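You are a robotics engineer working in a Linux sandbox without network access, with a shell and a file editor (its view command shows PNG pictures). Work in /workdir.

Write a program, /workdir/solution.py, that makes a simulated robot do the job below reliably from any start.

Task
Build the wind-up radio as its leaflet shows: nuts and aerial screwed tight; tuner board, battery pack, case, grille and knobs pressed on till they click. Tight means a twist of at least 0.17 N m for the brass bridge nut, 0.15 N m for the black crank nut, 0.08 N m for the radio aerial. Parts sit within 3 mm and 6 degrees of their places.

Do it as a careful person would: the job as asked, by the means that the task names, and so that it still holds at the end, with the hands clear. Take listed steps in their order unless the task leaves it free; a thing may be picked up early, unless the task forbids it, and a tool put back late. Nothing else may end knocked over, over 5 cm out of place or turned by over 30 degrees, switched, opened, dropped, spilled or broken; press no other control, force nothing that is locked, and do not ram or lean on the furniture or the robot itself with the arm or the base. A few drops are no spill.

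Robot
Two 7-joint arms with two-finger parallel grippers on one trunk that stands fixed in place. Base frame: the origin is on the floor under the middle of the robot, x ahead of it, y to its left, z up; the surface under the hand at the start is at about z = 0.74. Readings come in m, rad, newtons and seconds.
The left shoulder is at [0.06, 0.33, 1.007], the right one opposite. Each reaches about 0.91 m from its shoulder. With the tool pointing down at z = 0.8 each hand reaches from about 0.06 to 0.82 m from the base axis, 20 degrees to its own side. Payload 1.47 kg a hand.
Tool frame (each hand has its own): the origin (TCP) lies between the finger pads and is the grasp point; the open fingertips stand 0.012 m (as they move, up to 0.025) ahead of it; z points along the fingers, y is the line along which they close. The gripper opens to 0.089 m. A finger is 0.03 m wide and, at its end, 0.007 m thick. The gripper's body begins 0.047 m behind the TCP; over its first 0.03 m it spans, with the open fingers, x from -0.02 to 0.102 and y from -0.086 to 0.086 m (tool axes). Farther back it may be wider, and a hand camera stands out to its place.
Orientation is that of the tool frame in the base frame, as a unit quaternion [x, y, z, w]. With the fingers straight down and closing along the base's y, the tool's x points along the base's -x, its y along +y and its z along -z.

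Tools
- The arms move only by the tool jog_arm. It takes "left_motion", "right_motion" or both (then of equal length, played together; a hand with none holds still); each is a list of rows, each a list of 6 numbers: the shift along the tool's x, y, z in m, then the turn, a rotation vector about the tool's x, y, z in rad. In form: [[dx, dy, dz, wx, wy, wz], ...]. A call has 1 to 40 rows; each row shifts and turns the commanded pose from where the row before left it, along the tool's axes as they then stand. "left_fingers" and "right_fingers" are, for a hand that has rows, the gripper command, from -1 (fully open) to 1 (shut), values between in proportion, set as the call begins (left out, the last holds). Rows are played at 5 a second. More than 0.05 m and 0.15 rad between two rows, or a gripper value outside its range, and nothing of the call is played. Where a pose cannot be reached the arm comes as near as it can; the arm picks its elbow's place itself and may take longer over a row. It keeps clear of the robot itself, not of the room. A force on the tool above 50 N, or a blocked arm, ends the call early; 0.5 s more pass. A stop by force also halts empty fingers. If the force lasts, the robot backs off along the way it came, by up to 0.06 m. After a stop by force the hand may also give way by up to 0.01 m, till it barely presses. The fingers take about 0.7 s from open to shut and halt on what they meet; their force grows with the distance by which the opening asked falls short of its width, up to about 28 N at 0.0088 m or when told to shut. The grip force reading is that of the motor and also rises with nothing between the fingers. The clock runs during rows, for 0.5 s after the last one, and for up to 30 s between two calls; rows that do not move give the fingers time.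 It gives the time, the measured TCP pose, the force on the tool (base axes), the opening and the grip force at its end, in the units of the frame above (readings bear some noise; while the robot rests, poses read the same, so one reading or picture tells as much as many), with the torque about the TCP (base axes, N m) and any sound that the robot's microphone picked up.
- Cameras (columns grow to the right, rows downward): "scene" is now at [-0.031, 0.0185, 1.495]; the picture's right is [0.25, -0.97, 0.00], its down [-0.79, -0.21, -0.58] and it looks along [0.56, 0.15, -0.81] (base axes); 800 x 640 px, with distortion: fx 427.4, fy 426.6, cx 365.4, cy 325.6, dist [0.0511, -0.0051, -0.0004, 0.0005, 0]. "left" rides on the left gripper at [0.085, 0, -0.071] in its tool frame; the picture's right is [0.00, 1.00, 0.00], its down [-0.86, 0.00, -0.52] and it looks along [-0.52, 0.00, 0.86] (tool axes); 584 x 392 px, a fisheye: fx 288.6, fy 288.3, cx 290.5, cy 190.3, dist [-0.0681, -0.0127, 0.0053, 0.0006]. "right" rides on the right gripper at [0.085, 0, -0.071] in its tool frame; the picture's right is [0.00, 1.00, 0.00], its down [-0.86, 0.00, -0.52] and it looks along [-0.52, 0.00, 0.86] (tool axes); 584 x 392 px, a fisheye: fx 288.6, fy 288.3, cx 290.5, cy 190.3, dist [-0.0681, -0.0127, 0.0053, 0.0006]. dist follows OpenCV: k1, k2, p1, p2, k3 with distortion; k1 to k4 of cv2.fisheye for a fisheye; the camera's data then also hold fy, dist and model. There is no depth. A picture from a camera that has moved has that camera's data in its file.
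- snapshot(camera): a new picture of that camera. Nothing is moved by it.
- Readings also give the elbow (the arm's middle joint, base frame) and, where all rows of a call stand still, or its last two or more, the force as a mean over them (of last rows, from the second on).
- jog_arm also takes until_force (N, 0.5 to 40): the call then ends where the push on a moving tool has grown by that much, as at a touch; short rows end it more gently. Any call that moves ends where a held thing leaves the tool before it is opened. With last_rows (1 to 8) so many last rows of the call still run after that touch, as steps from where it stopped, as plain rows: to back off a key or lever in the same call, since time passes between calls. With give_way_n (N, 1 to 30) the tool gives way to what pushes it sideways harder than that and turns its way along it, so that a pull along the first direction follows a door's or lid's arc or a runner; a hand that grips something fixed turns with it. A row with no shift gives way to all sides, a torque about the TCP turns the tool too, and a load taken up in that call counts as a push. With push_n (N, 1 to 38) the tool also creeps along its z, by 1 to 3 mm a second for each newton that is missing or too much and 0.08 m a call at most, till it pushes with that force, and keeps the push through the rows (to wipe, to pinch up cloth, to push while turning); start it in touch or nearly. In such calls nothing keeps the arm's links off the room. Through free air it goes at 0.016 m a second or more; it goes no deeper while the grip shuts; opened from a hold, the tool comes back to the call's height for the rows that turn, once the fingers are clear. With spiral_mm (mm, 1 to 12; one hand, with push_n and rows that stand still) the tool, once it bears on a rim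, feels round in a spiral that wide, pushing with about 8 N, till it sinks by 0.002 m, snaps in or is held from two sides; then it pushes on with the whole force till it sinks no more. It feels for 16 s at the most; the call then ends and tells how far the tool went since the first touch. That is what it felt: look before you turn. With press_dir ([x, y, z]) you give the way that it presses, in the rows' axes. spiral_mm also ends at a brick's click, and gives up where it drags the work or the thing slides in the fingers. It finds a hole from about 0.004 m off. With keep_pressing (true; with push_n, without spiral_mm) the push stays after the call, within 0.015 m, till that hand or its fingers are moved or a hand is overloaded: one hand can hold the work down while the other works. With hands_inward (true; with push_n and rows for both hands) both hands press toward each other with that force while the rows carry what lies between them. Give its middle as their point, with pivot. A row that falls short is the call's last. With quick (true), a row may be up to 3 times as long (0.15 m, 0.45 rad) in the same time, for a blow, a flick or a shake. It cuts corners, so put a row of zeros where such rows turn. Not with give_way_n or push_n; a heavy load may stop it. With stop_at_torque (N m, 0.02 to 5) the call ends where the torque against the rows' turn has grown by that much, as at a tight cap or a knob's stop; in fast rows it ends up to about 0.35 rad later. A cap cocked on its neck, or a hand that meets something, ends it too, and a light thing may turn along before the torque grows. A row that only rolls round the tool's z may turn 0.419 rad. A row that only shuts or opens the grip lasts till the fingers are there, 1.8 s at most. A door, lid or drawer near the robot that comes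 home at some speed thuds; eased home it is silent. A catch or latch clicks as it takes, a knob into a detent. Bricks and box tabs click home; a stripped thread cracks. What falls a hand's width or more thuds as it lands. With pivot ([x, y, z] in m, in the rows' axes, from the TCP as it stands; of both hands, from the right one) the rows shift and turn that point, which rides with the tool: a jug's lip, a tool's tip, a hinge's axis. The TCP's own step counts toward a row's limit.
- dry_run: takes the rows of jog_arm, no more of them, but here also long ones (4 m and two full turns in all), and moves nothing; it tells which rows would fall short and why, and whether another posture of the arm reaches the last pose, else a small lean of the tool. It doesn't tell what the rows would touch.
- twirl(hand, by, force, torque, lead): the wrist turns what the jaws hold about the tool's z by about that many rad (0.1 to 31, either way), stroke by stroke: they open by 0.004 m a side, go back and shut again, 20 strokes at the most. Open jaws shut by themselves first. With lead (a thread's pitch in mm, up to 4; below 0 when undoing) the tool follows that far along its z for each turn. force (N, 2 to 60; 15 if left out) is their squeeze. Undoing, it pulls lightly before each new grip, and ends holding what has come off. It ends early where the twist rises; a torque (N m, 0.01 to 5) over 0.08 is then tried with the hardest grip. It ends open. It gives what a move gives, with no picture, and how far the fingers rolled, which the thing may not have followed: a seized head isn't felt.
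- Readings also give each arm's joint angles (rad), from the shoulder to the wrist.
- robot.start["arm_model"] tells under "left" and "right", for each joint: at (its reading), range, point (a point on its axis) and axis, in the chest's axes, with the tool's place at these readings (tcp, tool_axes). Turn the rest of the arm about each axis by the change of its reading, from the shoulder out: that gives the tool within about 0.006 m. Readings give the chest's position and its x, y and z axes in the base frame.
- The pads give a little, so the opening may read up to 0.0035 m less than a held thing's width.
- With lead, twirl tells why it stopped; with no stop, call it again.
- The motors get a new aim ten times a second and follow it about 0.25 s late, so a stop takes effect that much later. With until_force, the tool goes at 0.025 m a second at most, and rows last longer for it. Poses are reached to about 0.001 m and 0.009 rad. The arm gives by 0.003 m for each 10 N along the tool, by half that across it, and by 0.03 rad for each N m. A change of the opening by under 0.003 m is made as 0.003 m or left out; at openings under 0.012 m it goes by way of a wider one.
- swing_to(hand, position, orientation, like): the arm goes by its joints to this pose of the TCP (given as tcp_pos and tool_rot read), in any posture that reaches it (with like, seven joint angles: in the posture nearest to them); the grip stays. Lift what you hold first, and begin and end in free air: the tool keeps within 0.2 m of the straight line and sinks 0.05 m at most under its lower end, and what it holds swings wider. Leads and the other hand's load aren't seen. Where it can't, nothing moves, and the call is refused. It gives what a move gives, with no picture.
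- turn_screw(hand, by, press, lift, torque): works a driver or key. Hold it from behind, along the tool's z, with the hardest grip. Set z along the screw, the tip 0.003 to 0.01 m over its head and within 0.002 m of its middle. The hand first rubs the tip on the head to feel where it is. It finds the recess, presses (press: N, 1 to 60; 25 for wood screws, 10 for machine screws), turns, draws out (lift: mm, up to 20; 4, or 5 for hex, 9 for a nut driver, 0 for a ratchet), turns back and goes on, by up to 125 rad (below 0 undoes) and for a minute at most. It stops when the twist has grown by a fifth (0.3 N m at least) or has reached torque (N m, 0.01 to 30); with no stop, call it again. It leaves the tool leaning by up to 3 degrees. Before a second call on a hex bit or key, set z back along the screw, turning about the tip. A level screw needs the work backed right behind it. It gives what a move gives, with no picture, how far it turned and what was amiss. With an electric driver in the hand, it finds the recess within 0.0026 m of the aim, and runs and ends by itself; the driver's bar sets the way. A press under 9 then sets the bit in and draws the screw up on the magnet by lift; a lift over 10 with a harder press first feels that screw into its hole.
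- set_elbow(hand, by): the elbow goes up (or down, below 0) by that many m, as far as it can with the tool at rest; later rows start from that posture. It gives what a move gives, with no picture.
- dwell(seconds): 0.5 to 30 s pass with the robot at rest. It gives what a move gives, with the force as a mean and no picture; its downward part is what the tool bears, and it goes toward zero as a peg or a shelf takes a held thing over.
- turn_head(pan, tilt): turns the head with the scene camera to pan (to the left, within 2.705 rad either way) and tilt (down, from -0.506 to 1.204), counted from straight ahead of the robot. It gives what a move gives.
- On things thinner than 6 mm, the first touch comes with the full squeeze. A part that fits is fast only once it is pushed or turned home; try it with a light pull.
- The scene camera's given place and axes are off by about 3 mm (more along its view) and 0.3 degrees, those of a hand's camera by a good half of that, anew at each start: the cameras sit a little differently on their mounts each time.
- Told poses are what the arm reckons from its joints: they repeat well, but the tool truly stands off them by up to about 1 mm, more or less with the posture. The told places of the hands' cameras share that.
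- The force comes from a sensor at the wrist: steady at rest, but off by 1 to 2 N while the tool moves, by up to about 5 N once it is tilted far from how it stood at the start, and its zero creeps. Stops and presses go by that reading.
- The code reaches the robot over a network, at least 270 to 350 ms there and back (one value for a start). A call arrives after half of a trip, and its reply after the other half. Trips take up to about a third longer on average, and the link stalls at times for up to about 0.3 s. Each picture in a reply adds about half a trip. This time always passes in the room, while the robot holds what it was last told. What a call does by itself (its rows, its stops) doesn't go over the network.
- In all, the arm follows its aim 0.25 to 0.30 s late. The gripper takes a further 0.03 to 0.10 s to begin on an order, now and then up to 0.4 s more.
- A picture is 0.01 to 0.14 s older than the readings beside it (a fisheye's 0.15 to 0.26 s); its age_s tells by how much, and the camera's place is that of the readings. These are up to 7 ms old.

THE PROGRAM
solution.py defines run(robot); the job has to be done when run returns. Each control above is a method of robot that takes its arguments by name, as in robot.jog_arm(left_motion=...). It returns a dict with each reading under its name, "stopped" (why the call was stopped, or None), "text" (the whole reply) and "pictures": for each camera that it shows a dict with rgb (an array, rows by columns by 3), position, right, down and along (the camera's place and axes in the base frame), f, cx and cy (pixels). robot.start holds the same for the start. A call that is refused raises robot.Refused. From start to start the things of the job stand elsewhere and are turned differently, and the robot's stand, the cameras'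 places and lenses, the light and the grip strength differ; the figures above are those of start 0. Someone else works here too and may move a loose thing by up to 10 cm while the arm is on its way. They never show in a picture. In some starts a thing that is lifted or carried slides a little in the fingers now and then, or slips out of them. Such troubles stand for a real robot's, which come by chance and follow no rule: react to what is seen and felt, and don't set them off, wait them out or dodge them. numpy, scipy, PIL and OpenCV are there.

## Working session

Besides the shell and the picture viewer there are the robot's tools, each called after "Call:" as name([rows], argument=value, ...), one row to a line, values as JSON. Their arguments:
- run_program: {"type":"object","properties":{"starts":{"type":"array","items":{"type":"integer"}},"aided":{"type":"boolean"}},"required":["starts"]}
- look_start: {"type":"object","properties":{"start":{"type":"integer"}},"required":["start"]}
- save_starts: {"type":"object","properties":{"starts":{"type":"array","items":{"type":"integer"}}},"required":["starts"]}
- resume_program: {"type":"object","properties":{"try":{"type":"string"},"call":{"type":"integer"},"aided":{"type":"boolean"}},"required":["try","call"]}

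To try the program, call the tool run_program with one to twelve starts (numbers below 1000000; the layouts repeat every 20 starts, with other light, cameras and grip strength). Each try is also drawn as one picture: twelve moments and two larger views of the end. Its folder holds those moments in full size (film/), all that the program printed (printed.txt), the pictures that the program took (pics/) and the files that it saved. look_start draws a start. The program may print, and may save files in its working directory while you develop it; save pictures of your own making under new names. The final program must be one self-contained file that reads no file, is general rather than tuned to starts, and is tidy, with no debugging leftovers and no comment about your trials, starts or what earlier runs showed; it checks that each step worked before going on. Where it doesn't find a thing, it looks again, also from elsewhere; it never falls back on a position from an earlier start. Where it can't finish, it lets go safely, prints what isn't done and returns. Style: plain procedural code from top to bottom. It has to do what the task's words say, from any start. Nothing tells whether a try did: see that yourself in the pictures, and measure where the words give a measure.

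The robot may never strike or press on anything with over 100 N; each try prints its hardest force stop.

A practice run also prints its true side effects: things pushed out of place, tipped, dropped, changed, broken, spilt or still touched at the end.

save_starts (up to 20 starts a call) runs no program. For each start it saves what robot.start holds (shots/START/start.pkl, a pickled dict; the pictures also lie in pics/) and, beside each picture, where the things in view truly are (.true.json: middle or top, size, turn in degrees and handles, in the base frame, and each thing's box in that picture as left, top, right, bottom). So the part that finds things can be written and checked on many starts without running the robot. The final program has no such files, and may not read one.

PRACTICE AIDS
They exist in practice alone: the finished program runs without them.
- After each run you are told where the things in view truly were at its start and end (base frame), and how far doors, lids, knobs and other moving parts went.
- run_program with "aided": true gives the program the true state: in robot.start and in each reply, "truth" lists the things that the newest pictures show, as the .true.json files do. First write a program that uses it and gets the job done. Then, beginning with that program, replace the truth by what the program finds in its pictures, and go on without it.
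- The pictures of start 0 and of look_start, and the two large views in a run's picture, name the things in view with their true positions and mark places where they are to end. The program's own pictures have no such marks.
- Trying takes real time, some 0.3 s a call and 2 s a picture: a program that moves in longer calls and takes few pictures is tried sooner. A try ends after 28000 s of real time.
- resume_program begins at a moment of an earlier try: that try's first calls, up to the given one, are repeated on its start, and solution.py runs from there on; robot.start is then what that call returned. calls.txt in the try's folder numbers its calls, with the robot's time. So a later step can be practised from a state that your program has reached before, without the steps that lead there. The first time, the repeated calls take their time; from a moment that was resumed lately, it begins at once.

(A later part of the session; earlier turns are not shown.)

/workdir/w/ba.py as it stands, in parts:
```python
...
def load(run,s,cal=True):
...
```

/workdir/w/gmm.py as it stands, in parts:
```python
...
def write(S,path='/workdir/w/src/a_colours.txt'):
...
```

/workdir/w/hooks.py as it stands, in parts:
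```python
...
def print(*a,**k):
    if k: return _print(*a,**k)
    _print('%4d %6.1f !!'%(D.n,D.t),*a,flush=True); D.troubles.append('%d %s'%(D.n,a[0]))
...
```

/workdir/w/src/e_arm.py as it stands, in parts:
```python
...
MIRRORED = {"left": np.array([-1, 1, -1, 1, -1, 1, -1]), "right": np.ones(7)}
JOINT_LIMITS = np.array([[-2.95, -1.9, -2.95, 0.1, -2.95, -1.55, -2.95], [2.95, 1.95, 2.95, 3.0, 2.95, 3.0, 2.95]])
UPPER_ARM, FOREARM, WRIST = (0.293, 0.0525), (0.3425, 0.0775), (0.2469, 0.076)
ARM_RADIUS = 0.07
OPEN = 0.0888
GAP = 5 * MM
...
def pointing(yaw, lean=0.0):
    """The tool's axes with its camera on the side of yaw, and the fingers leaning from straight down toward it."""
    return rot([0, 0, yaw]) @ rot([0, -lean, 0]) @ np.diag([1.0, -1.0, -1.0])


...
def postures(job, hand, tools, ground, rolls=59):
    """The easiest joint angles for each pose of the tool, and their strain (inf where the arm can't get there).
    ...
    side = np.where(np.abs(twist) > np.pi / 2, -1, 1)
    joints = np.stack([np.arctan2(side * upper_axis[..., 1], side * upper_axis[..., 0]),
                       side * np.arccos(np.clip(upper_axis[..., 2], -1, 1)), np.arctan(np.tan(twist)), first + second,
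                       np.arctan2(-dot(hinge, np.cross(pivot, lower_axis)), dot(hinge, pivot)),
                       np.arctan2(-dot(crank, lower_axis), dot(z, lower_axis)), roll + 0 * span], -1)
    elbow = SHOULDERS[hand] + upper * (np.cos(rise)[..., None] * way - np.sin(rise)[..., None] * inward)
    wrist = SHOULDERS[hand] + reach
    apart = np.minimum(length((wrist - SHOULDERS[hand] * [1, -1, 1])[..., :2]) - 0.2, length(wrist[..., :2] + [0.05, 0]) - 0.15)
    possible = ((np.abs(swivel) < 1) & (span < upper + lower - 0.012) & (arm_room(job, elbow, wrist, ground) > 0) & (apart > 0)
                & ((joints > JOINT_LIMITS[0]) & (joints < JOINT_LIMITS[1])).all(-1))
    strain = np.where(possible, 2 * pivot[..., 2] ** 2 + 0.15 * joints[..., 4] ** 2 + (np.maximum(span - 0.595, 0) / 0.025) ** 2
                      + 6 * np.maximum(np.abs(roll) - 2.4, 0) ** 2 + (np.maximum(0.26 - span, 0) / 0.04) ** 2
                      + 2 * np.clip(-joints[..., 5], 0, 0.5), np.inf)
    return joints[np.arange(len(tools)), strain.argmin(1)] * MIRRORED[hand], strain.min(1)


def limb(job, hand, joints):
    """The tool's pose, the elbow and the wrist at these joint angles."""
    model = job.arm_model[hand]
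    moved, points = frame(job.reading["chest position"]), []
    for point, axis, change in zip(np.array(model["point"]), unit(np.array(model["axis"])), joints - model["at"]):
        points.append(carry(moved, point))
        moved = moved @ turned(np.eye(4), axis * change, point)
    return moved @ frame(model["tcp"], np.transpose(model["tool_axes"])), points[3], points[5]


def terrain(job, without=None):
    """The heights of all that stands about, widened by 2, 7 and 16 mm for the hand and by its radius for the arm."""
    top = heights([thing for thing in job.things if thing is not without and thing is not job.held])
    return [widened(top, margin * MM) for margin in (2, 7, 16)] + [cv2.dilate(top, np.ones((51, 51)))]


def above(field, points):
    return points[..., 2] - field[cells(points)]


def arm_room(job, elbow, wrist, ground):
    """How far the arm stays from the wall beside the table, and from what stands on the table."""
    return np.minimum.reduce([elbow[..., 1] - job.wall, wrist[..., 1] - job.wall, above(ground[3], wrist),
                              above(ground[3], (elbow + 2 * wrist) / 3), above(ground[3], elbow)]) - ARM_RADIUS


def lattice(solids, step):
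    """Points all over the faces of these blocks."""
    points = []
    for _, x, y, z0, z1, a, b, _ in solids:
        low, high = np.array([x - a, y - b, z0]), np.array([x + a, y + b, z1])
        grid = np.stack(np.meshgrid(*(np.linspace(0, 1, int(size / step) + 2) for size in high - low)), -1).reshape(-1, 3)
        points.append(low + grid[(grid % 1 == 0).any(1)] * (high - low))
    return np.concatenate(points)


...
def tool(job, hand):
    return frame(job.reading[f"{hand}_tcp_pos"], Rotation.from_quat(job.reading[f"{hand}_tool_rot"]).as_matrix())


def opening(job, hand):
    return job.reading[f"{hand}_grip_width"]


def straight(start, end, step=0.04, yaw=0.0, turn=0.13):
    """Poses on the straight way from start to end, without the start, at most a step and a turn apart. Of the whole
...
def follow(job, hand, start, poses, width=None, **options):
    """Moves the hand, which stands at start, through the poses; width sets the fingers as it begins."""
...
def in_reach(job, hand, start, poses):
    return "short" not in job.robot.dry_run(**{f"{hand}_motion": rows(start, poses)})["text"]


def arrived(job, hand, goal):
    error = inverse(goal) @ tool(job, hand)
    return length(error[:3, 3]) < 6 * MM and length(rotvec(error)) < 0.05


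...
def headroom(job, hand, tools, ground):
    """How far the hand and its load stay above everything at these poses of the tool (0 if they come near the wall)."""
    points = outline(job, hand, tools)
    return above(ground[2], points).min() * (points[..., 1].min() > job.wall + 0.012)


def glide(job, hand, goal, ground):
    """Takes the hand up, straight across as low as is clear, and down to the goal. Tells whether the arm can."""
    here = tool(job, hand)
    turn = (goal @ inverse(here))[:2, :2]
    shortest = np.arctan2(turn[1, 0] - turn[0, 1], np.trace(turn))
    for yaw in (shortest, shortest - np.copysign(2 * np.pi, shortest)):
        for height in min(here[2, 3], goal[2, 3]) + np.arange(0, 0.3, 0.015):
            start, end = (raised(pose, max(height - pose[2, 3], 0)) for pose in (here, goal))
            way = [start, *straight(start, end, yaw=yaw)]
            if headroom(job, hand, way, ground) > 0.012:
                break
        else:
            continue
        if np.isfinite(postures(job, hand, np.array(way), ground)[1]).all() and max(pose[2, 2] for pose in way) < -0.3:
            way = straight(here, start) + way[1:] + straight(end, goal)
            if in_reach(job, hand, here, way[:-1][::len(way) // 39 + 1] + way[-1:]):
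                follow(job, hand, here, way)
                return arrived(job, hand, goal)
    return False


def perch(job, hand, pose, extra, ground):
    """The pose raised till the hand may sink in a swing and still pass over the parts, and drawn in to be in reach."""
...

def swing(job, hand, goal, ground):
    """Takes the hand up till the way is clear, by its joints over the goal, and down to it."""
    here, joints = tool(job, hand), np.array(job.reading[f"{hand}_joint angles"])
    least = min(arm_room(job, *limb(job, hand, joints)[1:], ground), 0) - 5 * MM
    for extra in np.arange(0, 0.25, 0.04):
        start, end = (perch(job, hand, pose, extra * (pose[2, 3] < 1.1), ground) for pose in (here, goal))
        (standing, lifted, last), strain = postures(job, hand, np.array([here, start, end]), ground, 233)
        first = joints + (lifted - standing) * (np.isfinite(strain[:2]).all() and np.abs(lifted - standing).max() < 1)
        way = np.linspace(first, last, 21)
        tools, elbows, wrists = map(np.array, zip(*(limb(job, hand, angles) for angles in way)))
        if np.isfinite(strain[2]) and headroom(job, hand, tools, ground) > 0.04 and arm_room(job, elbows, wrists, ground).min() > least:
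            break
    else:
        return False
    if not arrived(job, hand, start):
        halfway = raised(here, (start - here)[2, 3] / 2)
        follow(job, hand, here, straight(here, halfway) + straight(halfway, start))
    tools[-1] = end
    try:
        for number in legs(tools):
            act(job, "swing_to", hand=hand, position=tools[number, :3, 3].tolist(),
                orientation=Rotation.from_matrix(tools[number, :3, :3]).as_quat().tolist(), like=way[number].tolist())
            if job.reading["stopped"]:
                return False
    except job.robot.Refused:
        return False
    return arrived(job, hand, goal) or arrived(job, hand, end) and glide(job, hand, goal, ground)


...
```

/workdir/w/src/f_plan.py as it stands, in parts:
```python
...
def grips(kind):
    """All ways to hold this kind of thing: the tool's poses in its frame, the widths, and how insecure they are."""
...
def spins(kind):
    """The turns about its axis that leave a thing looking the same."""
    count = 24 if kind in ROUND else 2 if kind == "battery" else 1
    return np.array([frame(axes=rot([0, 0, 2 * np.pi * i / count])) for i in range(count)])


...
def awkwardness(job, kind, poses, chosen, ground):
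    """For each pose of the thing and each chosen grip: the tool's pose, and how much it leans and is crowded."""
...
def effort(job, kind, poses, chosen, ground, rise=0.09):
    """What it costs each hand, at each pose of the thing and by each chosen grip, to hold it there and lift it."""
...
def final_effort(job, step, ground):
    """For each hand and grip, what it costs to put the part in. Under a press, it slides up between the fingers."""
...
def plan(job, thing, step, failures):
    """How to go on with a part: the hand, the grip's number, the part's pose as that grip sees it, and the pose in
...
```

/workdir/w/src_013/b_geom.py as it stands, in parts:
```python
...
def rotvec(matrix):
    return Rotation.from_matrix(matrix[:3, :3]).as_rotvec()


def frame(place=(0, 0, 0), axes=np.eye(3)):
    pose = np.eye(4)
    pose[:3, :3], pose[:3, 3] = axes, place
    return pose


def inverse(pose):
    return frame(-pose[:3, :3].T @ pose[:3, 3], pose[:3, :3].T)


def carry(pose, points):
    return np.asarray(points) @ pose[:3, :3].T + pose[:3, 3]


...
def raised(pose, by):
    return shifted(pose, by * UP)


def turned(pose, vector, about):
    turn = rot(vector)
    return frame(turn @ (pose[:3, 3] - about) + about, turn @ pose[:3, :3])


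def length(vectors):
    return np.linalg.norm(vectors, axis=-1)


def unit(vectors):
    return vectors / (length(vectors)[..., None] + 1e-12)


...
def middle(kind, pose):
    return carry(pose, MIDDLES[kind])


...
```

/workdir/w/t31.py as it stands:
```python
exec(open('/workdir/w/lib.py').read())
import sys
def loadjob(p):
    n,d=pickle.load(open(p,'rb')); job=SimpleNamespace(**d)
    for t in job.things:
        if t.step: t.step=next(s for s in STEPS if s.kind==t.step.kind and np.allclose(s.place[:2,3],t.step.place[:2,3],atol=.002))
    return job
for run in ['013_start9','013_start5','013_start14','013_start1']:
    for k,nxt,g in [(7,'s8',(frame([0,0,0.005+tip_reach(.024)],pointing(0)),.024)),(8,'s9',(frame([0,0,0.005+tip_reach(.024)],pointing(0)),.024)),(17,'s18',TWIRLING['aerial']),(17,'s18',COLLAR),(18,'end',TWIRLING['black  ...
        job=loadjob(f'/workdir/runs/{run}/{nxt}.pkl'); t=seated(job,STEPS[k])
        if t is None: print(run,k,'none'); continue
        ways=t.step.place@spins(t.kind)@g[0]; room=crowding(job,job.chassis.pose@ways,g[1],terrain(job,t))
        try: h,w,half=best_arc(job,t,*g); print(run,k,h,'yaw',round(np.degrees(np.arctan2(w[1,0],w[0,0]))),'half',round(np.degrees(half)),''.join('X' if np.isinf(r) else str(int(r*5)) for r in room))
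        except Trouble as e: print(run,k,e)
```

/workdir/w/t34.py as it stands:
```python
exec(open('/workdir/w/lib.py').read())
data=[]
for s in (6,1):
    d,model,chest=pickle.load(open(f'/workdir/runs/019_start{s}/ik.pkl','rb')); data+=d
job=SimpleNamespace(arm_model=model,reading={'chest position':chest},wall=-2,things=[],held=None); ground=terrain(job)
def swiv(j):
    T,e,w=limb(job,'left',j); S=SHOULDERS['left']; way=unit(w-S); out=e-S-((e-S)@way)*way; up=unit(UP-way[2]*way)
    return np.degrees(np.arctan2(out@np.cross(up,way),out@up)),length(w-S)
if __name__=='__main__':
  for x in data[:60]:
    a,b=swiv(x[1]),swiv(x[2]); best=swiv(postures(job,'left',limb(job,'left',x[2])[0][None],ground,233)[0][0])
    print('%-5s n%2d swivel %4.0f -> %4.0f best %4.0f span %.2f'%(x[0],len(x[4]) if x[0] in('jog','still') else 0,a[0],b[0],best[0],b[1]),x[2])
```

```bash
cd /workdir/w; cat > t35.py <<'E'
exec(open('/workdir/w/t34.py').read().split("if __name__")[0])
def limb2(hand,joints):
    model = job.arm_model[hand]
    moved, points, axes = frame(job.reading["chest position"]), [], []
    for point, axis, change in zip(np.array(model["point"]), unit(np.array(model["axis"])), joints - model["at"]):
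        points.append(carry(moved, point)); axes.append(moved[:3,:3]@axis)
        moved = moved @ turned(np.eye(4), axis * change, point)
    return moved @ frame(model["tcp"], np.transpose(model["tool_axes"])), np.array(points), np.array(axes)
def track(j,way,W,bias=0,lim=0):
    j=j.copy()
    for G in way:
        for _ in range(2):
            T,p,a=limb2('left',j); J=np.vstack([np.cross(a,T[:3,3]-p).T,a.T]); e=np.r_[G[:3,3]-T[:3,3],rotvec(G@inverse(T))]
            w=W/(1+lim*np.maximum(np.abs(j)-2.2,0)**2*np.array([1,0,1,0,1,0,1]))
            j=j+w*(np.linalg.pinv(J*w,1e-3)@e)
    return j
if __name__=='__main__':
  jogs=[x for x in data if x[0]=='jog']
  for name,W,lim in [('unit',np.ones(7),0),('wrist2',np.array([1,1,1,1,2,2,2.]),0),('wrist.5',np.array([1,1,1,1,.5,.5,.5]),0),('lim',np.ones(7),4)]:
    r=np.array([(swiv(x[1])[0],swiv(x[2])[0],swiv(track(x[1],x[4],W,lim=lim))[0],len(x[4]),swiv(x[2])[1]) for x in jogs])
    print(name,'rms keep %.1f model %.1f'%(np.std(r[:,1]-r[:,0]),np.std(r[:,1]-r[:,2])),'max',np.abs(r[:,1]-r[:,2]).max())
    if name=='unit': print(r[np.argsort(-np.abs(r[:,1]-r[:,0]))[:22]].round(1))
E
python3 t35.py
```

```text
unit rms keep 7.7 model 1.8 max 13.72165907093912
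[[-38.5  -2.7  -3.5  25.    0.5]
 [ -0.3  20.9  19.2  10.    0.3]
 [-22.5  -3.4  -3.8  12.    0.4]
 [ -7.1   9.3   9.3  12.    0.4]
 [-29.5 -15.5 -15.8   4.    0.4]
 [-16.1 -29.8 -30.1   4.    0.3]
 [  9.8  -3.6  -3.9  11.    0.4]
 [  0.1 -12.6 -13.    4.    0.3]
 [ -6.4   6.2   6.7   4.    0.5]
 [-15.5  -4.7  -4.9   3.    0.4]
 [  3.6  14.3  12.6  13.    0.3]
 [  0.2 -10.5   3.2   4.    0.3]
 [ 14.4   4.    4.1   5.    0.4]
 [  4.8  14.5  14.4   3.    0.3]
 [ -7.1 -16.1 -15.5   4.    0.3]
 [-12.6 -21.4 -21.1   4.    0.3]
 [-29.8 -38.6 -38.8   2.    0.3]
 [ -8.8  -0.6  -0.6  16.    0.5]
 [-37.4 -29.5 -29.9   4.    0.4]
 [ 13.1  20.7  18.4   8.    0.5]
 [  0.3  -6.4  -7.1   4.    0.4]
 [  6.4   0.2   6.4   4.    0.3]]
wrist2 rms keep 7.7 model 3.5 max 17.00325692713802
wrist.5 rms keep 7.7 model 5.5 max 22.70986592814789
lim rms keep 7.7 model 1.2 max 7.100859269162683
```

```bash
cd /workdir/runs/018_start8; ls | head -40; grep -n -E "^ *(815|817)\b" calls.txt | cut -c1-600; cd ../..; python3 -c "
import pickle,numpy as np
np.set_printoptions(precision=3,suppress=True)
d=pickle.load(open('shots/0/start.pkl','rb'));m=d['arm_model']['right']
for k in m: print(k,np.array(m[k]))"
```

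```text
calls.txt
end.pkl
film
film.png
log.txt
pics
printed.txt
s0.pkl
s1.pkl
s10.pkl
s11.pkl
s12.pkl
s13.pkl
s14.pkl
s15.pkl
s16.pkl
s17.pkl
s18.pkl
s2.pkl
s3.pkl
s4.pkl
s5.pkl
s6.pkl
s7.pkl
s8.pkl
s9.pkl
solution.py
v
815:815 1487.3 s dry_run
817:817 1489.7 s dry_run
at [ 1.259 -0.247 -0.713  2.014 -0.165  1.32  -2.538]
range [[-3.054  3.054]
 [-2.025  2.059]
 [-3.054  3.054]
 [-0.052  3.159]
 [-3.054  3.054]
 [-1.658  3.107]
 [-3.054  3.054]]
point [[ 0.06  -0.33   0.   ]
 [ 0.06  -0.33   0.   ]
 [ 0.038 -0.398  0.284]
 [ 0.083 -0.372  0.294]
 [ 0.379 -0.184  0.283]
 [ 0.379 -0.184  0.283]
 [ 0.441 -0.141  0.186]]
axis [[ 0.     0.     1.   ]
 [-0.952  0.306  0.   ]
 [-0.075 -0.233  0.97 ]
 [-0.526  0.836  0.16 ]
 [ 0.798  0.549 -0.249]
 [-0.567  0.824  0.   ]
 [-0.     0.    -1.   ]]
slides [False False False False False False False]
tcp [ 0.441 -0.141  0.036]
tool_axes [[-1.  0.  0.]
 [ 0.  1.  0.]
 [-0.  0. -1.]]
```

```bash
cd /workdir/w; cat > t36.py <<'E'
exec(open('/workdir/w/t31.py').read().split('for run')[0])
def limb2(job,hand,joints):
    model = job.arm_model[hand]
    moved, points, axes = frame(job.reading["chest position"]), [], []
    for point, axis, change in zip(np.array(model["point"]), unit(np.array(model["axis"])), joints - model["at"]):
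        points.append(carry(moved, point)); axes.append(moved[:3,:3]@axis)
        moved = moved @ turned(np.eye(4), axis * change, point)
    return moved @ frame(model["tcp"], np.transpose(model["tool_axes"])), np.array(points), np.array(axes)
def track(job,hand,j,way):
    out=[]
    for G in way:
        for _ in range(2):
            T,p,a=limb2(job,hand,j); J=np.vstack([np.cross(a,T[:3,3]-p).T,a.T]); e=np.r_[G[:3,3]-T[:3,3],rotvec(G@inverse(T))]
            w=1/(1+4*np.maximum(np.abs(j)-2.2,0)**2*np.array([1,0,1,0,1,0,1]))
            j=j+w*(np.linalg.pinv(J*w,1e-3)@e)
        out.append(j)
    return out
def show(job,j):
    T,p,a=limb2(job,'right',j); print(j,'tcp',T[:3,3]*1e3//1,'elbow',p[3]*1e3//1,'corner',(p[5]-.3425*a[4])*1e3//1,'wrist',p[5]*1e3//1,'ax4',a[3])
job=loadjob('/workdir/runs/018_start8/s11.pkl'); g=terrain(job); print(job.wall)
for yaw in (208,):
    A=pointing(np.radians(yaw),np.radians(-40)); P=frame([.3517,-.303,.9439],A); j,s=postures(job,'right',P[None],g,233); print(s); show(job,j[0])
    for k in track(job,'right',j[0],straight(P,frame([.3523,-.3024,.85],A),.02)): show(job,k)
job=loadjob('/workdir/runs/018_start0/s0.pkl'); print(job.wall)
j=np.array(job.arm_model['right']['at']); here=limb2(job,'right',j)[0]; goal=PARKED['right']
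turn = (goal @ inverse(here))[:2, :2]; sh = np.arctan2(turn[1, 0] - turn[0, 1], np.trace(turn)); print(sh)
for yaw in (sh,sh-np.copysign(2*np.pi,sh)):
  way=[here,here]+straight(here,goal,yaw=yaw); print(len(way))
  for k in track(job,'right',j,way)[:11:2]: show(job,k)
E
python3 t36.py
```

```text
-0.511
[1.98]
[-0.08 -0.54 -0.38  2.74 -2.46 -0.58 -1.45] tcp [ 351. -304.  943.] elbow [ -51. -341. 1282.] corner [ -13. -371. 1343.] wrist [ 253. -441. 1138.] ax4 [0.39 0.9  0.19]
[-0.01 -0.52 -0.47  2.78 -2.43 -0.52 -1.54] tcp [ 351. -303.  925.] elbow [ -46. -353. 1284.] corner [  -4. -386. 1340.] wrist [ 249. -444. 1115.] ax4 [0.4  0.89 0.22]
[ 0.08 -0.5  -0.59  2.82 -2.38 -0.45 -1.65] tcp [ 351. -303.  906.] elbow [ -39. -367. 1285.] corner [   6. -405. 1335.] wrist [ 243. -447. 1091.] ax4 [0.43 0.86 0.27]
[ 0.2  -0.48 -0.76  2.87 -2.32 -0.37 -1.79] tcp [ 352. -303.  887.] elbow [ -33. -386. 1284.] corner [  15. -429. 1327.] wrist [ 235. -449. 1066.] ax4 [0.45 0.83 0.32]
[ 0.38 -0.49 -0.99  2.91 -2.25 -0.28 -1.94] tcp [ 352. -303.  868.] elbow [ -28. -412. 1279.] corner [  21. -460. 1314.] wrist [ 226. -450. 1039.] ax4 [0.48 0.78 0.39]
[ 0.58 -0.55 -1.25  2.94 -2.23 -0.15 -2.08] tcp [ 352. -303.  850.] elbow [ -29. -448. 1265.] corner [  22. -502. 1291.] wrist [ 218. -449. 1015.] ax4 [0.5  0.71 0.49]
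-0.45500000000000007
-3.141344396057156
28
[ 1.26 -0.25 -0.71  2.01 -0.17  1.32 -2.54] tcp [ 441. -141. 1042.] elbow [  82. -373. 1300.] corner [ 105. -372. 1374.] wrist [ 378. -184. 1289.] ax4 [-0.53  0.84  0.16]
[ 1.23 -0.24 -0.7   1.97 -0.14  1.39 -2.45] tcp [ 436. -148. 1055.] elbow [  81. -372. 1300.] corner [ 101. -373. 1375.] wrist [ 381. -190. 1304.] ax4 [-0.51  0.84  0.15]
[ 1.18 -0.25 -0.69  1.9  -0.08  1.51 -2.26] tcp [ 428. -161. 1081.] elbow [  78. -373. 1300.] corner [  93. -379. 1376.] wrist [ 386. -208. 1332.] ax4 [-0.48  0.86  0.16]
[ 1.14 -0.27 -0.69  1.84 -0.02  1.6  -2.06] tcp [ 419. -174. 1107.] elbow [  73. -380. 1300.] corner [  83. -390. 1376.] wrist [ 387. -233. 1356.] ax4 [-0.44  0.88  0.17]
[ 1.09 -0.32 -0.68  1.81  0.04  1.65 -1.86] tcp [ 411. -187. 1133.] elbow [  65. -392. 1298.] corner [  70. -406. 1374.] wrist [ 382. -264. 1378.] ax4 [-0.41  0.89  0.2 ]
[ 1.03 -0.38 -0.66  1.8   0.08  1.67 -1.64] tcp [ 402. -200. 1159.] elbow [  51. -408. 1294.] corner [  52. -427. 1369.] wrist [ 368. -298. 1395.] ax4 [-0.39  0.89  0.23]
28
[ 1.26 -0.25 -0.71  2.01 -0.17  1.32 -2.54] tcp [ 441. -141. 1042.] elbow [  82. -373. 1300.] corner [ 105. -372. 1374.] wrist [ 378. -184. 1289.] ax4 [-0.53  0.84  0.16]
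[ 1.29 -0.25 -0.75  1.97 -0.16  1.4  -2.67] tcp [ 436. -148. 1055.] elbow [  84. -375. 1300.] corner [ 105. -377. 1374.] wrist [ 382. -189. 1304.] ax4 [-0.52  0.83  0.17]
[ 1.45 -0.27 -0.88  1.86 -0.18  1.56 -2.9 ] tcp [ 428. -161. 1081.] elbow [  94. -381. 1298.] corner [ 111. -389. 1373.] wrist [ 390. -195. 1334.] ax4 [-0.54  0.82  0.21]
[ 1.75 -0.35 -1.08  1.74 -0.29  1.74 -3.05] tcp [ 419. -174. 1107.] elbow [ 119. -399. 1290.] corner [ 134. -417. 1364.] wrist [ 397. -198. 1363.] ax4 [-0.61  0.73  0.3 ]
[ 2.05 -0.54 -1.16  1.62 -0.49  1.97 -3.12] tcp [ 411. -187. 1133.] elbow [ 163. -425. 1269.] corner [ 184. -457. 1337.] wrist [ 402. -199. 1391.] ax4 [-0.72  0.51  0.47]
[ 2.3  -0.74 -1.08  1.51 -0.7   2.25 -3.17] tcp [ 402. -200. 1159.] elbow [ 215. -433. 1239.] corner [ 248. -476. 1294.] wrist [ 402. -196. 1417.] ax4 [-0.78  0.17  0.6 ]
```

```bash
cd /workdir/w; cp -r src src_018; python3 - <<'E'
import re
p='src/e_arm.py'; s=open(p).read()
s=s.replace("ARM_RADIUS = 0.07\n","ARM_RADIUS = 0.08\n")
s=s.replace('''    possible = ((np.abs(swivel) < 1) & (span < upper + lower - 0.012) & (arm_room(job, elbow, wrist, ground) > 0) & (apart > 0)
                & ((joints > JOINT_LIMITS[0]) & (joints < JOINT_LIMITS[1])).all(-1))
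''','''    possible = ((np.abs(swivel) < 1) & (span < upper + lower - 0.012) & (apart > 0) & within_limits(joints)
                & (arm_room(job, elbow, wrist, lower_axis, ground) > 0))
''')
s=s.replace("(np.maximum(0.26 - span, 0) / 0.04) ** 2","(np.maximum(0.3 - span, 0) / 0.05) ** 2")
a=s.index("def limb("); b=s.index("def terrain(")
s=s[:a]+'''def within_limits(joints, leeway=0.0):
    return ((joints > JOINT_LIMITS[0] - leeway) & (joints < JOINT_LIMITS[1] + leeway)).all(-1)


def limb(job, hand, joints):
    """The tool's pose at these joint angles, a point on each joint's axis, and these axes."""
    model = job.arm_model[hand]
    moved, points, axes = frame(job.reading["chest position"]), [], []
    for point, axis, change in zip(np.array(model["point"]), unit(np.array(model["axis"])), joints - model["at"]):
        points.append(carry(moved, point))
        axes.append(moved[:3, :3] @ axis)
        moved = moved @ turned(np.eye(4), axis * change, point)
    return moved @ frame(model["tcp"], np.transpose(model["tool_axes"])), np.array(points), np.array(axes)


def track(job, hand, joints, poses):
    """The angles that the joints go through, from these on, as the tool follows the poses. The arm makes each step
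    with the least motion, sparing the joints that are near their ends, so its elbow wanders."""
    way = [np.array(joints)]
    for pose in np.repeat(poses, 2, 0):
        here, points, axes = limb(job, hand, way[-1])
        ease = 1 / (1 + np.array([4, 0, 4, 0, 4, 0, 4]) * np.maximum(np.abs(way[-1]) - 2.2, 0) ** 2)
        slopes = np.hstack([np.cross(axes, here[:3, 3] - points), axes]).T * ease
        error = np.concatenate([(pose - here)[:3, 3], rotvec(pose @ inverse(here))])
        way.append(way[-1] + ease * (slopes.T @ np.linalg.solve(slopes @ slopes.T + 1e-4 * np.eye(6), error)))
    return np.array(way[::2])


'''+s[b:]
a=s.index("def arm_room("); b=s.index("def lattice(")
s=s[:a]+'''def arm_room(job, elbow, wrist, forearm, ground):
    """How far the arm stays from the wall beside the table, and from what stands on the table."""
    points = np.array([elbow, wrist - FOREARM[0] * forearm, wrist - FOREARM[0] / 3 * forearm, wrist])
    return np.minimum(points[..., 1] - job.wall, above(ground[3], points) + 0.01).min(0) - ARM_RADIUS


def passable(job, hand, way, ground):
    """Whether the arm can go through these joint angles without coming too near anything, or nearer than it began."""
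    _, points, axes = map(np.array, zip(*(limb(job, hand, joints) for joints in way)))
    room = arm_room(job, points[:, 3], points[:, 5], axes[:, 4], ground)
    return room.min() > min(room[0], 0) - 6 * MM and within_limits(way[1:] * MIRRORED[hand], 0.08).all()


'''+s[b:]
s=s.replace('''        if np.isfinite(postures(job, hand, np.array(way), ground)[1]).all() and max(pose[2, 2] for pose in way) < -0.3:
            way = straight(here, start) + way[1:] + straight(end, goal)
            if in_reach(job, hand, here, way[:-1][::len(way) // 39 + 1] + way[-1:]):
                follow(job, hand, here, way)
                return arrived(job, hand, goal)
    return False
''','''        way = straight(here, start) + way[1:] + straight(end, goal)
        if (max(pose[2, 2] for pose in way) < -0.3 and passable(job, hand, track(job, hand, angles(job, hand), way), ground)
                and in_reach(job, hand, here, way[:-1][::len(way) // 39 + 1] + way[-1:])):
            follow(job, hand, here, way)
            return arrived(job, hand, goal)
    return False
''')
s=s.replace('''def opening(job, hand):''','''def angles(job, hand):
    return np.array(job.reading[f"{hand}_joint angles"])


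def opening(job, hand):''')
a=s.index("def swing("); b=s.index("    tools[-1] = end\n")
s=s[:a]+'''def ascent(pose, top):
    """Poses on the way from a pose to its perch: straight up at first, then slanting."""
    halfway = raised(pose, (top - pose)[2, 3] / 2)
    return straight(pose, halfway) + straight(halfway, top)


def swing(job, hand, goal, ground):
    """Takes the hand up till the way is clear, by its joints over the goal, and down to it."""
    here = tool(job, hand)
    (final,), (strain,) = postures(job, hand, goal[None], ground, 233)
    for extra in np.arange(0, 0.25, 0.04) if np.isfinite(strain) else []:
        start, end = (perch(job, hand, pose, extra * (pose[2, 3] < 1.1), ground) for pose in (here, goal))
        up, down = track(job, hand, angles(job, hand), ascent(here, start)), track(job, hand, final, ascent(goal, end))[::-1]
        way = np.linspace(up[-1], down[0], 21)
        tools = np.array([limb(job, hand, joints)[0] for joints in way])
        if headroom(job, hand, tools, ground) > 0.04 and passable(job, hand, np.concatenate([up, way, down]), ground):
            break
    else:
        return False
    if not arrived(job, hand, start):
        follow(job, hand, here, ascent(here, start))
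'''+s[b:]
open(p,'w').write(s)
E
cat > t37.py <<'E'
exec(open('/workdir/w/t31.py').read().split('for run')[0])
for run in ('018_start0','018_start4'):
    job=loadjob(f'/workdir/runs/{run}/end.pkl'); st=STEPS[9]; t=[x for x in job.things if x.kind=='battery'][0]; g=terrain(job,t)
    print(run,job.chassis.pose[:2,3],np.degrees(np.arctan2(job.chassis.pose[1,0],job.chassis.pose[0,0])),middle('battery',t.pose),t.pose[:3,:3].ravel())
    f=final_effort(job,st,g); print(np.isfinite(f).sum(1),f.min(1))
    G=grips('battery'); poses=t.pose@spins('battery')[:1]; ev=np.arange(len(G.costs))
    tools,c=awkwardness(job,'battery',poses,ev,g); print('pick',np.isfinite(c).sum(),np.isfinite(effort(job,'battery',poses,ev,g)).sum((1,2)))
    for o in job.things:
        if o is not t and not o.step and length((middle(o.kind,o.pose)-middle('battery',t.pose))[:2])<.15: print('  ',o.kind,middle(o.kind,o.pose)*1e3//1)
    try: print(plan(job,t,st,[])[:2])
    except Trouble as e: print(e)
E
python3 t37.py; grep -n -A12 "==== 9" ../runs/018_start0/log.txt | cut -c1-200 | head -30
```

```text
018_start0 [0.46 0.22] -179.43055020877574 [0.4  0.52 0.75] [-0.17 -0.9  -0.41 -0.07 -0.4   0.91 -0.98  0.18  0.01]
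[842 712] [0.92 0.36]
pick 0 [0 0]
   grille [297. 520. 746.]
   knob [332. 450. 747.]
   knob [405. 373. 748.]
no way was found to take the battery
018_start4 [0.63 0.17] 178.2926730724433 [ 0.38 -0.09  0.75] [ 0.04 -0.3   0.95 -0.13  0.94  0.31 -0.99 -0.14 -0.  ]
[856 734] [0.36 1.71]
pick 0 [0 0]
no way was found to take the battery
470: 471  866.3 ==== 9 battery
471- 471  866.3 examine [0.4  0.52 0.75] 0.05
472- 472  868.7  . jog_arm left motion=1 fingers=-1.0 [387.2 184.7 844.4] F [0.0, 0.4, -0.1] Tz 0.01 w88.7 hardest press of base, trunk or arm so far: 54 N | stops so far: 2
473- 473  870.0  . jog_arm left motion=2 [386.5 185.  922.3] F [0.0, 0.6, -0.3] Tz 0.01 w88.7 hardest press of base, trunk or arm so far: 54 N | stops so far: 2
474- 474  873.2  . swing_to left  [380.  517.4 924. ] F [-0.1, 0.2, -0.1] Tz 0.01 w88.7 hardest press of base, trunk or arm so far: 54 N | stops so far: 2
475- 476  875.4  . jog_arm left motion=5 [380.9 517.2 843.4] F [-0.2, 0.4, 0.0] Tz 0.01 w88.7 hardest press of base, trunk or arm so far: 54 N | stops so far: 2
476- 479  879.6  . jog_arm left motion=4 [380.8 517.6 923.5] F [-0.2, 0.5, 0.0] Tz 0.0 w88.7 hardest press of base, trunk or arm so far: 54 N | stops so far: 2
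477- 480  884.0  . swing_to left  [384.8 517.7 925.8] F [-0.2, 0.4, -0.4] Tz -0.01 w88.7 hardest press of base, trunk or arm so far: 54 N | stops so far: 2
478- 482  886.2  . jog_arm left motion=5 [384.5 517.7 844. ] F [0.0, 0.3, -0.1] Tz 0.0 w88.7 hardest press of base, trunk or arm so far: 54 N | stops so far: 2
479- 485  889.8  . jog_arm left motion=4 [384.9 517.1 926.3] F [-0.2, 0.3, -0.1] Tz 0.0 w88.7 hardest press of base, trunk or arm so far: 54 N | stops so far: 2
480- 486  892.6  . swing_to left  [400.3 532.6 925.6] F [-0.4, 0.5, -0.1] Tz 0.03 w88.7 hardest press of base, trunk or arm so far: 54 N | stops so far: 2
481- 488  894.8  . jog_arm left motion=5 [398.9 532.  844. ] F [0.0, 0.6, 0.1] Tz 0.02 w88.7 hardest press of base, trunk or arm so far: 54 N | stops so far: 2
482- 490  896.2 recognised battery[400. 518. 747.] tilt90 c2.2 s0.47?; missing []
```

```bash
cd /workdir/runs; grep -h "slipped out" 018_start*/log.txt | wc -l; for s in 2 8 10; do grep -n -B3 "slipped out" 018_start$s/log.txt | cut -c1-150 | grep -v "^--" | head -48; done; grep -n -A40 "brass nut slipped" 018_start2/log.txt | grep -v " \. " | cut -c1-200 | head; cat ../w/show.py
```

```text
13
34-  56  130.7  . jog_arm right motion=5 until_force=5.0 [ 676.1 -284.   770.8] F [-0.5, -0.5, -0.1] Tz -0.04 w38.1 
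35-  57  131.9  . jog_arm right motion=1 fingers=1.0 [ 676.1 -284.3  770.9] F [-0.4, -0.6, 0.2] Tz -0.03 w27.6 
36-  58  133.6  . jog_arm right motion=3 [ 676.  -284.2  795.7] F [-0.6, -0.6, 0.0] Tz -0.05 w0.0 stopped in row 3 (right hand): the held thing left t
37:  58  133.6 !! dynamo: the dynamo slipped out of the fingers
116- 129  267.0  . jog_arm left motion=1 fingers=1.0 [386.6 -54.6 822.8] F [0.2, -0.1, 0.4] Tz 0.02 w14.7 
117- 130  268.5  . jog_arm left motion=3 [385.8 -54.6 847.8] F [0.1, 0.0, 0.0] Tz 0.01 w9.5 
118- 132  269.6  . jog_arm left motion=12 [385.9 -54.6 847.5] F [0.2, -0.2, -0.1] Tz 0.01 w0.0 stopped in row 1 (left hand): the held thing left the t
119: 132  269.6 !! drum: the drum slipped out of the fingers
136- 157  310.5  . jog_arm left motion=1 fingers=1.0 [385.1 -53.4 822. ] F [0.4, -0.6, 0.1] Tz 0.01 w16.1 
137- 158  312.0  . jog_arm left motion=3 [384.7 -53.1 847.7] F [0.2, -0.1, -2.1] Tz 0.01 w16.1 
138- 160  314.3  . jog_arm left motion=12 [450.1  61.4 889.6] F [-0.2, -0.2, -0.3] Tz 0.01 w0.0 stopped in row 5 (left hand): the held thing left the 
139: 160  314.3 !! drum: the drum slipped out of the fingers
323- 328  596.0  . jog_arm left motion=1 fingers=1.0 [668.5 120.5 767.5] F [0.3, 0.1, 0.1] Tz 0.01 w24.1 
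324- 329  597.5  . jog_arm left motion=3 [667.8 120.9 792.8] F [0.4, -0.2, -0.1] Tz 0.02 w23.4 
325- 331  599.0  . jog_arm left motion=12 [667.  121.  800.5] F [0.2, -0.2, -0.5] Tz 0.02 w0.0 stopped in row 1 (left hand): the held thing left the t
326: 331  599.0 !! brass nut: the brass nut slipped out of the fingers
335- 341  615.2  . jog_arm left motion=1 fingers=1.0 [322.4  39.  767.1] F [0.3, -0.1, 0.3] Tz 0.02 w24.5 
336- 342  616.7  . jog_arm left motion=3 [322.4  39.  791.7] F [0.3, -0.1, -0.8] Tz 0.01 w24.5 
337- 344  620.2  . jog_arm left motion=14 [531.2 262.4 896.7] F [0.2, -0.2, -0.3] Tz 0.02 w0.0 heard: thud | stopped in row 12 (left hand): the held t
338: 344  620.2 !! brass nut: the brass nut slipped out of the fingers
2401-3791 6299.5 saved end
2402-3792 6304.8  . jog_arm right motion=2 [384.2  54.1 925.5] F [0.3, -0.3, 0.1] Tz -0.02 w88.9 stops so far: 1
2403-3793 6307.3  . swing_to right  [ 329.4 -311.  1379.8] F [-0.8, -0.5, -0.9] Tz 0.03 w88.9 stops so far: 1
2404:3793 6307.3 ## undone ['brass nut', 'battery', 'tuner', 'speaker', 'case', 'knob', 'knob', 'grille', 'crank', 'aerial', 'black nut'] troubles ['5
82- 107  211.8  . jog_arm right motion=1 fingers=1.0 [ 691.8 -358.4  818.5] F [0.6, -1.2, 2.0] Tz -0.02 w14.9 
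83- 108  213.3  . jog_arm right motion=3 [ 691.4 -357.6  842.9] F [0.9, -0.9, -0.3] Tz -0.04 w14.9 
84- 110  216.1  . jog_arm right motion=20 [ 663.6 -185.5  950.4] F [0.6, -0.7, 1.0] Tz 0.02 w0.0 heard: thud | stopped in row 8 (right hand): the held
85: 110  216.1 !! drum: the drum slipped out of the fingers
626- 668 1208.0  . jog_arm left motion=4 until_force=5.0 [712.3  71.  772.4] F [1.2, 0.8, -0.4] Tz 0.03 w26.8 
627- 669 1209.3  . jog_arm left motion=1 fingers=1.0 [712.2  70.7 772.7] F [1.3, 0.7, -0.3] Tz 0.04 w17.2 
628- 670 1211.0  . jog_arm left motion=3 [712.1  70.7 797.6] F [1.4, 0.7, -0.3] Tz 0.04 w0.0 stopped in row 3 (left hand): the held thing left the too
629: 670 1211.0 !! tuner: the tuner slipped out of the fingers
728- 790 1442.0  . jog_arm left motion=4 until_force=5.0 [ 430.1 -245.4  798.4] F [0.9, 0.7, -0.3] Tz 0.01 w65.6 
729- 791 1443.9  . jog_arm left motion=1 fingers=1.0 [ 430.2 -245.4  798.6] F [0.9, 0.5, 0.0] Tz 0.01 w56.0 
730- 792 1446.2  . jog_arm left motion=3 [ 430.2 -245.   824. ] F [0.7, 0.7, -0.5] Tz 0.0 w0.0 stopped in row 3 (left hand): the held thing left the t
731: 792 1446.2 !! speaker: the speaker slipped out of the fingers
782- 852 1554.1  . jog_arm right motion=3 [ 387.5 -291.4  812.9] F [-0.4, -1.4, -0.9] Tz 0.07 w29.6 hardest press of base, trunk or arm so far: 238 N 
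783- 853 1554.1  . dry_run right hand would fall short: row 10, 11, 12, 13, 14, 15, 16, 17, 18, 19, 20, 21, 22, 23 (row 10: joint 7 at its end (1 is a
784- 855 1563.5  . jog_arm right motion=38 [529.7 251.2 840.9] F [-0.7, -0.9, -0.8] Tz -0.03 w0.0 hardest press of base, trunk or arm so far: 238 N | 
785: 855 1563.5 !! speaker: the speaker slipped out of the fingers
1173-1253 2268.8 saved end
1174-1254 2272.0  . jog_arm left motion=4 [ 603.8  250.2 1005.2] F [0.9, 0.2, -1.2] Tz 0.01 w34.8 hardest press of base, trunk or arm so far: 238 N | 
1175-1255 2275.2  . swing_to left  [ 201.2  599.7 1119.8] F [0.8, 0.2, -0.8] Tz 0.01 w34.8 hardest press of base, trunk or arm so far: 238 N | stops s
1176:1255 2275.2 ## undone [] troubles ["64 drum: the drum isn't where it was", '110 drum: the drum slipped out of the fingers', '218 cream gear: no h
202- 247  430.7  . jog_arm right motion=3 [391.8  -3.3 796.5] F [0.3, -0.1, 0.2] Tz 0.0 w38.1 
203- 248  430.7  . dry_run right hand would fall short: row 18, 19, 20 (row 18: joint 7 at its end (1 is at the shoulder); short by 0.014 m and 0.122 
204- 250  437.5  . jog_arm right motion=35 [550.6 133.5 845.2] F [0.1, 0.2, -0.1] Tz 0.0 w0.0 stopped in row 26 (right hand): the held thing left the 
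205: 250  437.5 !! red gear: the red gear slipped out of the fingers
233- 267  463.1 saved end
234- 268  494.8  . jog_arm right motion=2 [544.3 120.1 925.2] F [0.5, 0.0, 0.1] Tz 0.02 w88.4 
235- 269  498.6  . swing_to right  [ 330.  -309.4 1380.2] F [0.4, 0.2, 0.4] Tz -0.02 w88.4 
236: 269  498.6 ## undone ['red gear', 'spacer', 'spacer', 'bridge', 'brass nut', 'brass nut', 'battery', 'tuner', 'speaker', 'case', 'knob', 'knob', 
326: 331  599.0 !! brass nut: the brass nut slipped out of the fingers
327- 331  599.0 plan brass nut[323.  39. 747.] tilt0 c0.9 s0.75 left w24 th0 tip[0. 0. 2.] pick 0 1s
332- 338  609.9 refit brass nut[322.  39. 747.] tilt0 c2.4 s0.64 [-0.6  0.   0. ]
338: 344  620.2 !! brass nut: the brass nut slipped out of the fingers
339- 344  620.2 examine [0.53 0.26 0.75] 0.05
348- 361  647.2 recognised missing ['brass nut']
349- 361  647.2 examine [0.53 0.26 0.75] 0.13
357- 377  668.6 recognised missing ['brass nut']
358- 377  668.6 examine [0.67 0.12 0.75] 0.05
368- 395  695.7 recognised brass nut[668. 120. 747.] tilt0 c2.2 s0.70?; missing ['brass nut']
from lib import *
import fnmatch
def loadv(f):
    v,info=pickle.load(open(f,'rb')); v=SimpleNamespace(**v); v.rgb=v.rgb.astype(np.float32)/255; return v,info
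def draw(v,items,centre=None,half=None,size=480,gamma=.7,dots=True):
    im=(255*np.clip(v.rgb,0,1)**gamma).astype(np.uint8)
    if centre is None: x0=y0=0; z=size/im.shape[1]; W,H=size,int(im.shape[0]*z)
    else:
        c=pixels(v,centre); h=half/length(centre-v.eye)*v.focus[0]; z=size/2/h; x0,y0=c-h; W=H=size
    im=cv2.warpAffine(im,np.array([[z,0,-x0*z],[0,z,-y0*z]],float),(W,H),flags=cv2.INTER_CUBIC)
    cols=[(255,0,255),(0,255,255),(255,255,0),(0,255,0)]
    for i,(solids,pose) in enumerate(items if dots else []):
        pts,_=edges(solids,.0018,carry(inverse(pose),v.eye)); pts=carry(pose,pts)
        pts=pts[unhidden(v,pts,[*items,v.screens[0]])]
        for p in pixels(v,pts): cv2.circle(im,(int((p[0]-x0)*z*16),int((p[1]-y0)*z*16)),10,cols[i%4],-1,cv2.LINE_AA,4)
    return im
def tile(ims,cols,out):
    H=max(i.shape[0] for i in ims); W=max(i.shape[1] for i in ims); rows=-(-len(ims)//cols); S=np.zeros((rows*H,cols*W,3),np.uint8)
    for k,i in enumerate(ims): S[k//cols*H:k//cols*H+i.shape[0],k%cols*W:k%cols*W+i.shape[1]]=i
    Image.fromarray(S).save(out)
if __name__=='__main__':
    run=sys.argv[1]; opt=dict(a.split('=') for a in sys.argv[2:] if '=' in a); ims=[]; size=int(opt.get('size',440)); half=float(opt.get('half',45))*MM; dots=opt.get('dots','1')=='1'
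    for pat in [a for a in sys.argv[2:] if '=' not in a]:
        for f in sorted(glob.glob(f'/workdir/runs/{run}/v/{pat}*.pkl')):
            v,i=loadv(f); c=None
            if 'solids' in i:
                items=[(i['solids'],i['after'] if not isinstance(i['after'],Exception) else i['before'])]
                if i['load']: k,_,h=i['load']; items.append((SHAPES[k],v.tool@h)); c=carry(v.tool@h,[0,0,0.003])
            elif 'things' in i: items=[(SHAPES[k],P) for k,P in i['things'] if length(P[:2,3]-v.eye[:2])<.35]
            elif 'kind' in i: items=[(SHAPES[i['kind']],i['after'])]; c=middle(i['kind'],i['after'])
            else: items=[]
            im=draw(v,items,c if half else None,half,size,dots=dots); cv2.putText(im,os.path.basename(f)[:-4],(4,14),0,.5,(255,255,255),1); ims.append(im)
    tile(ims,int(opt.get('cols',3)),'a.png')
def loadjob(path):
    n,d=pickle.load(open(f'/workdir/runs/{path}.pkl','rb')); job=SimpleNamespace(**d)
    for t in job.things:
        if t.step: t.step=next(s for s in STEPS if s.kind==t.step.kind and np.allclose(s.place[:2,3],t.step.place[:2,3],atol=.002))
    return job
```

```bash
cd /workdir/w; ls ../runs/018_start10/v | tail -5; python3 show.py 018_start2 0361_look 0377_look size=580 dots=0 cols=3; cp a.png b.png; python3 show.py 018_start10 "0267_look" size=580 cols=3; python3 -c "
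from PIL import Image
a,b=Image.open('b.png'),Image.open('a.png'); c=Image.new('RGB',(a.width,a.height+b.height)); c.paste(a,(0,0)); c.paste(b,(0,a.height)); c.save('a.png')"
```

```text
0236_look2.pkl
0243_pick0.pkl
0267_look0.pkl
0267_look1.pkl
0267_look2.pkl
```

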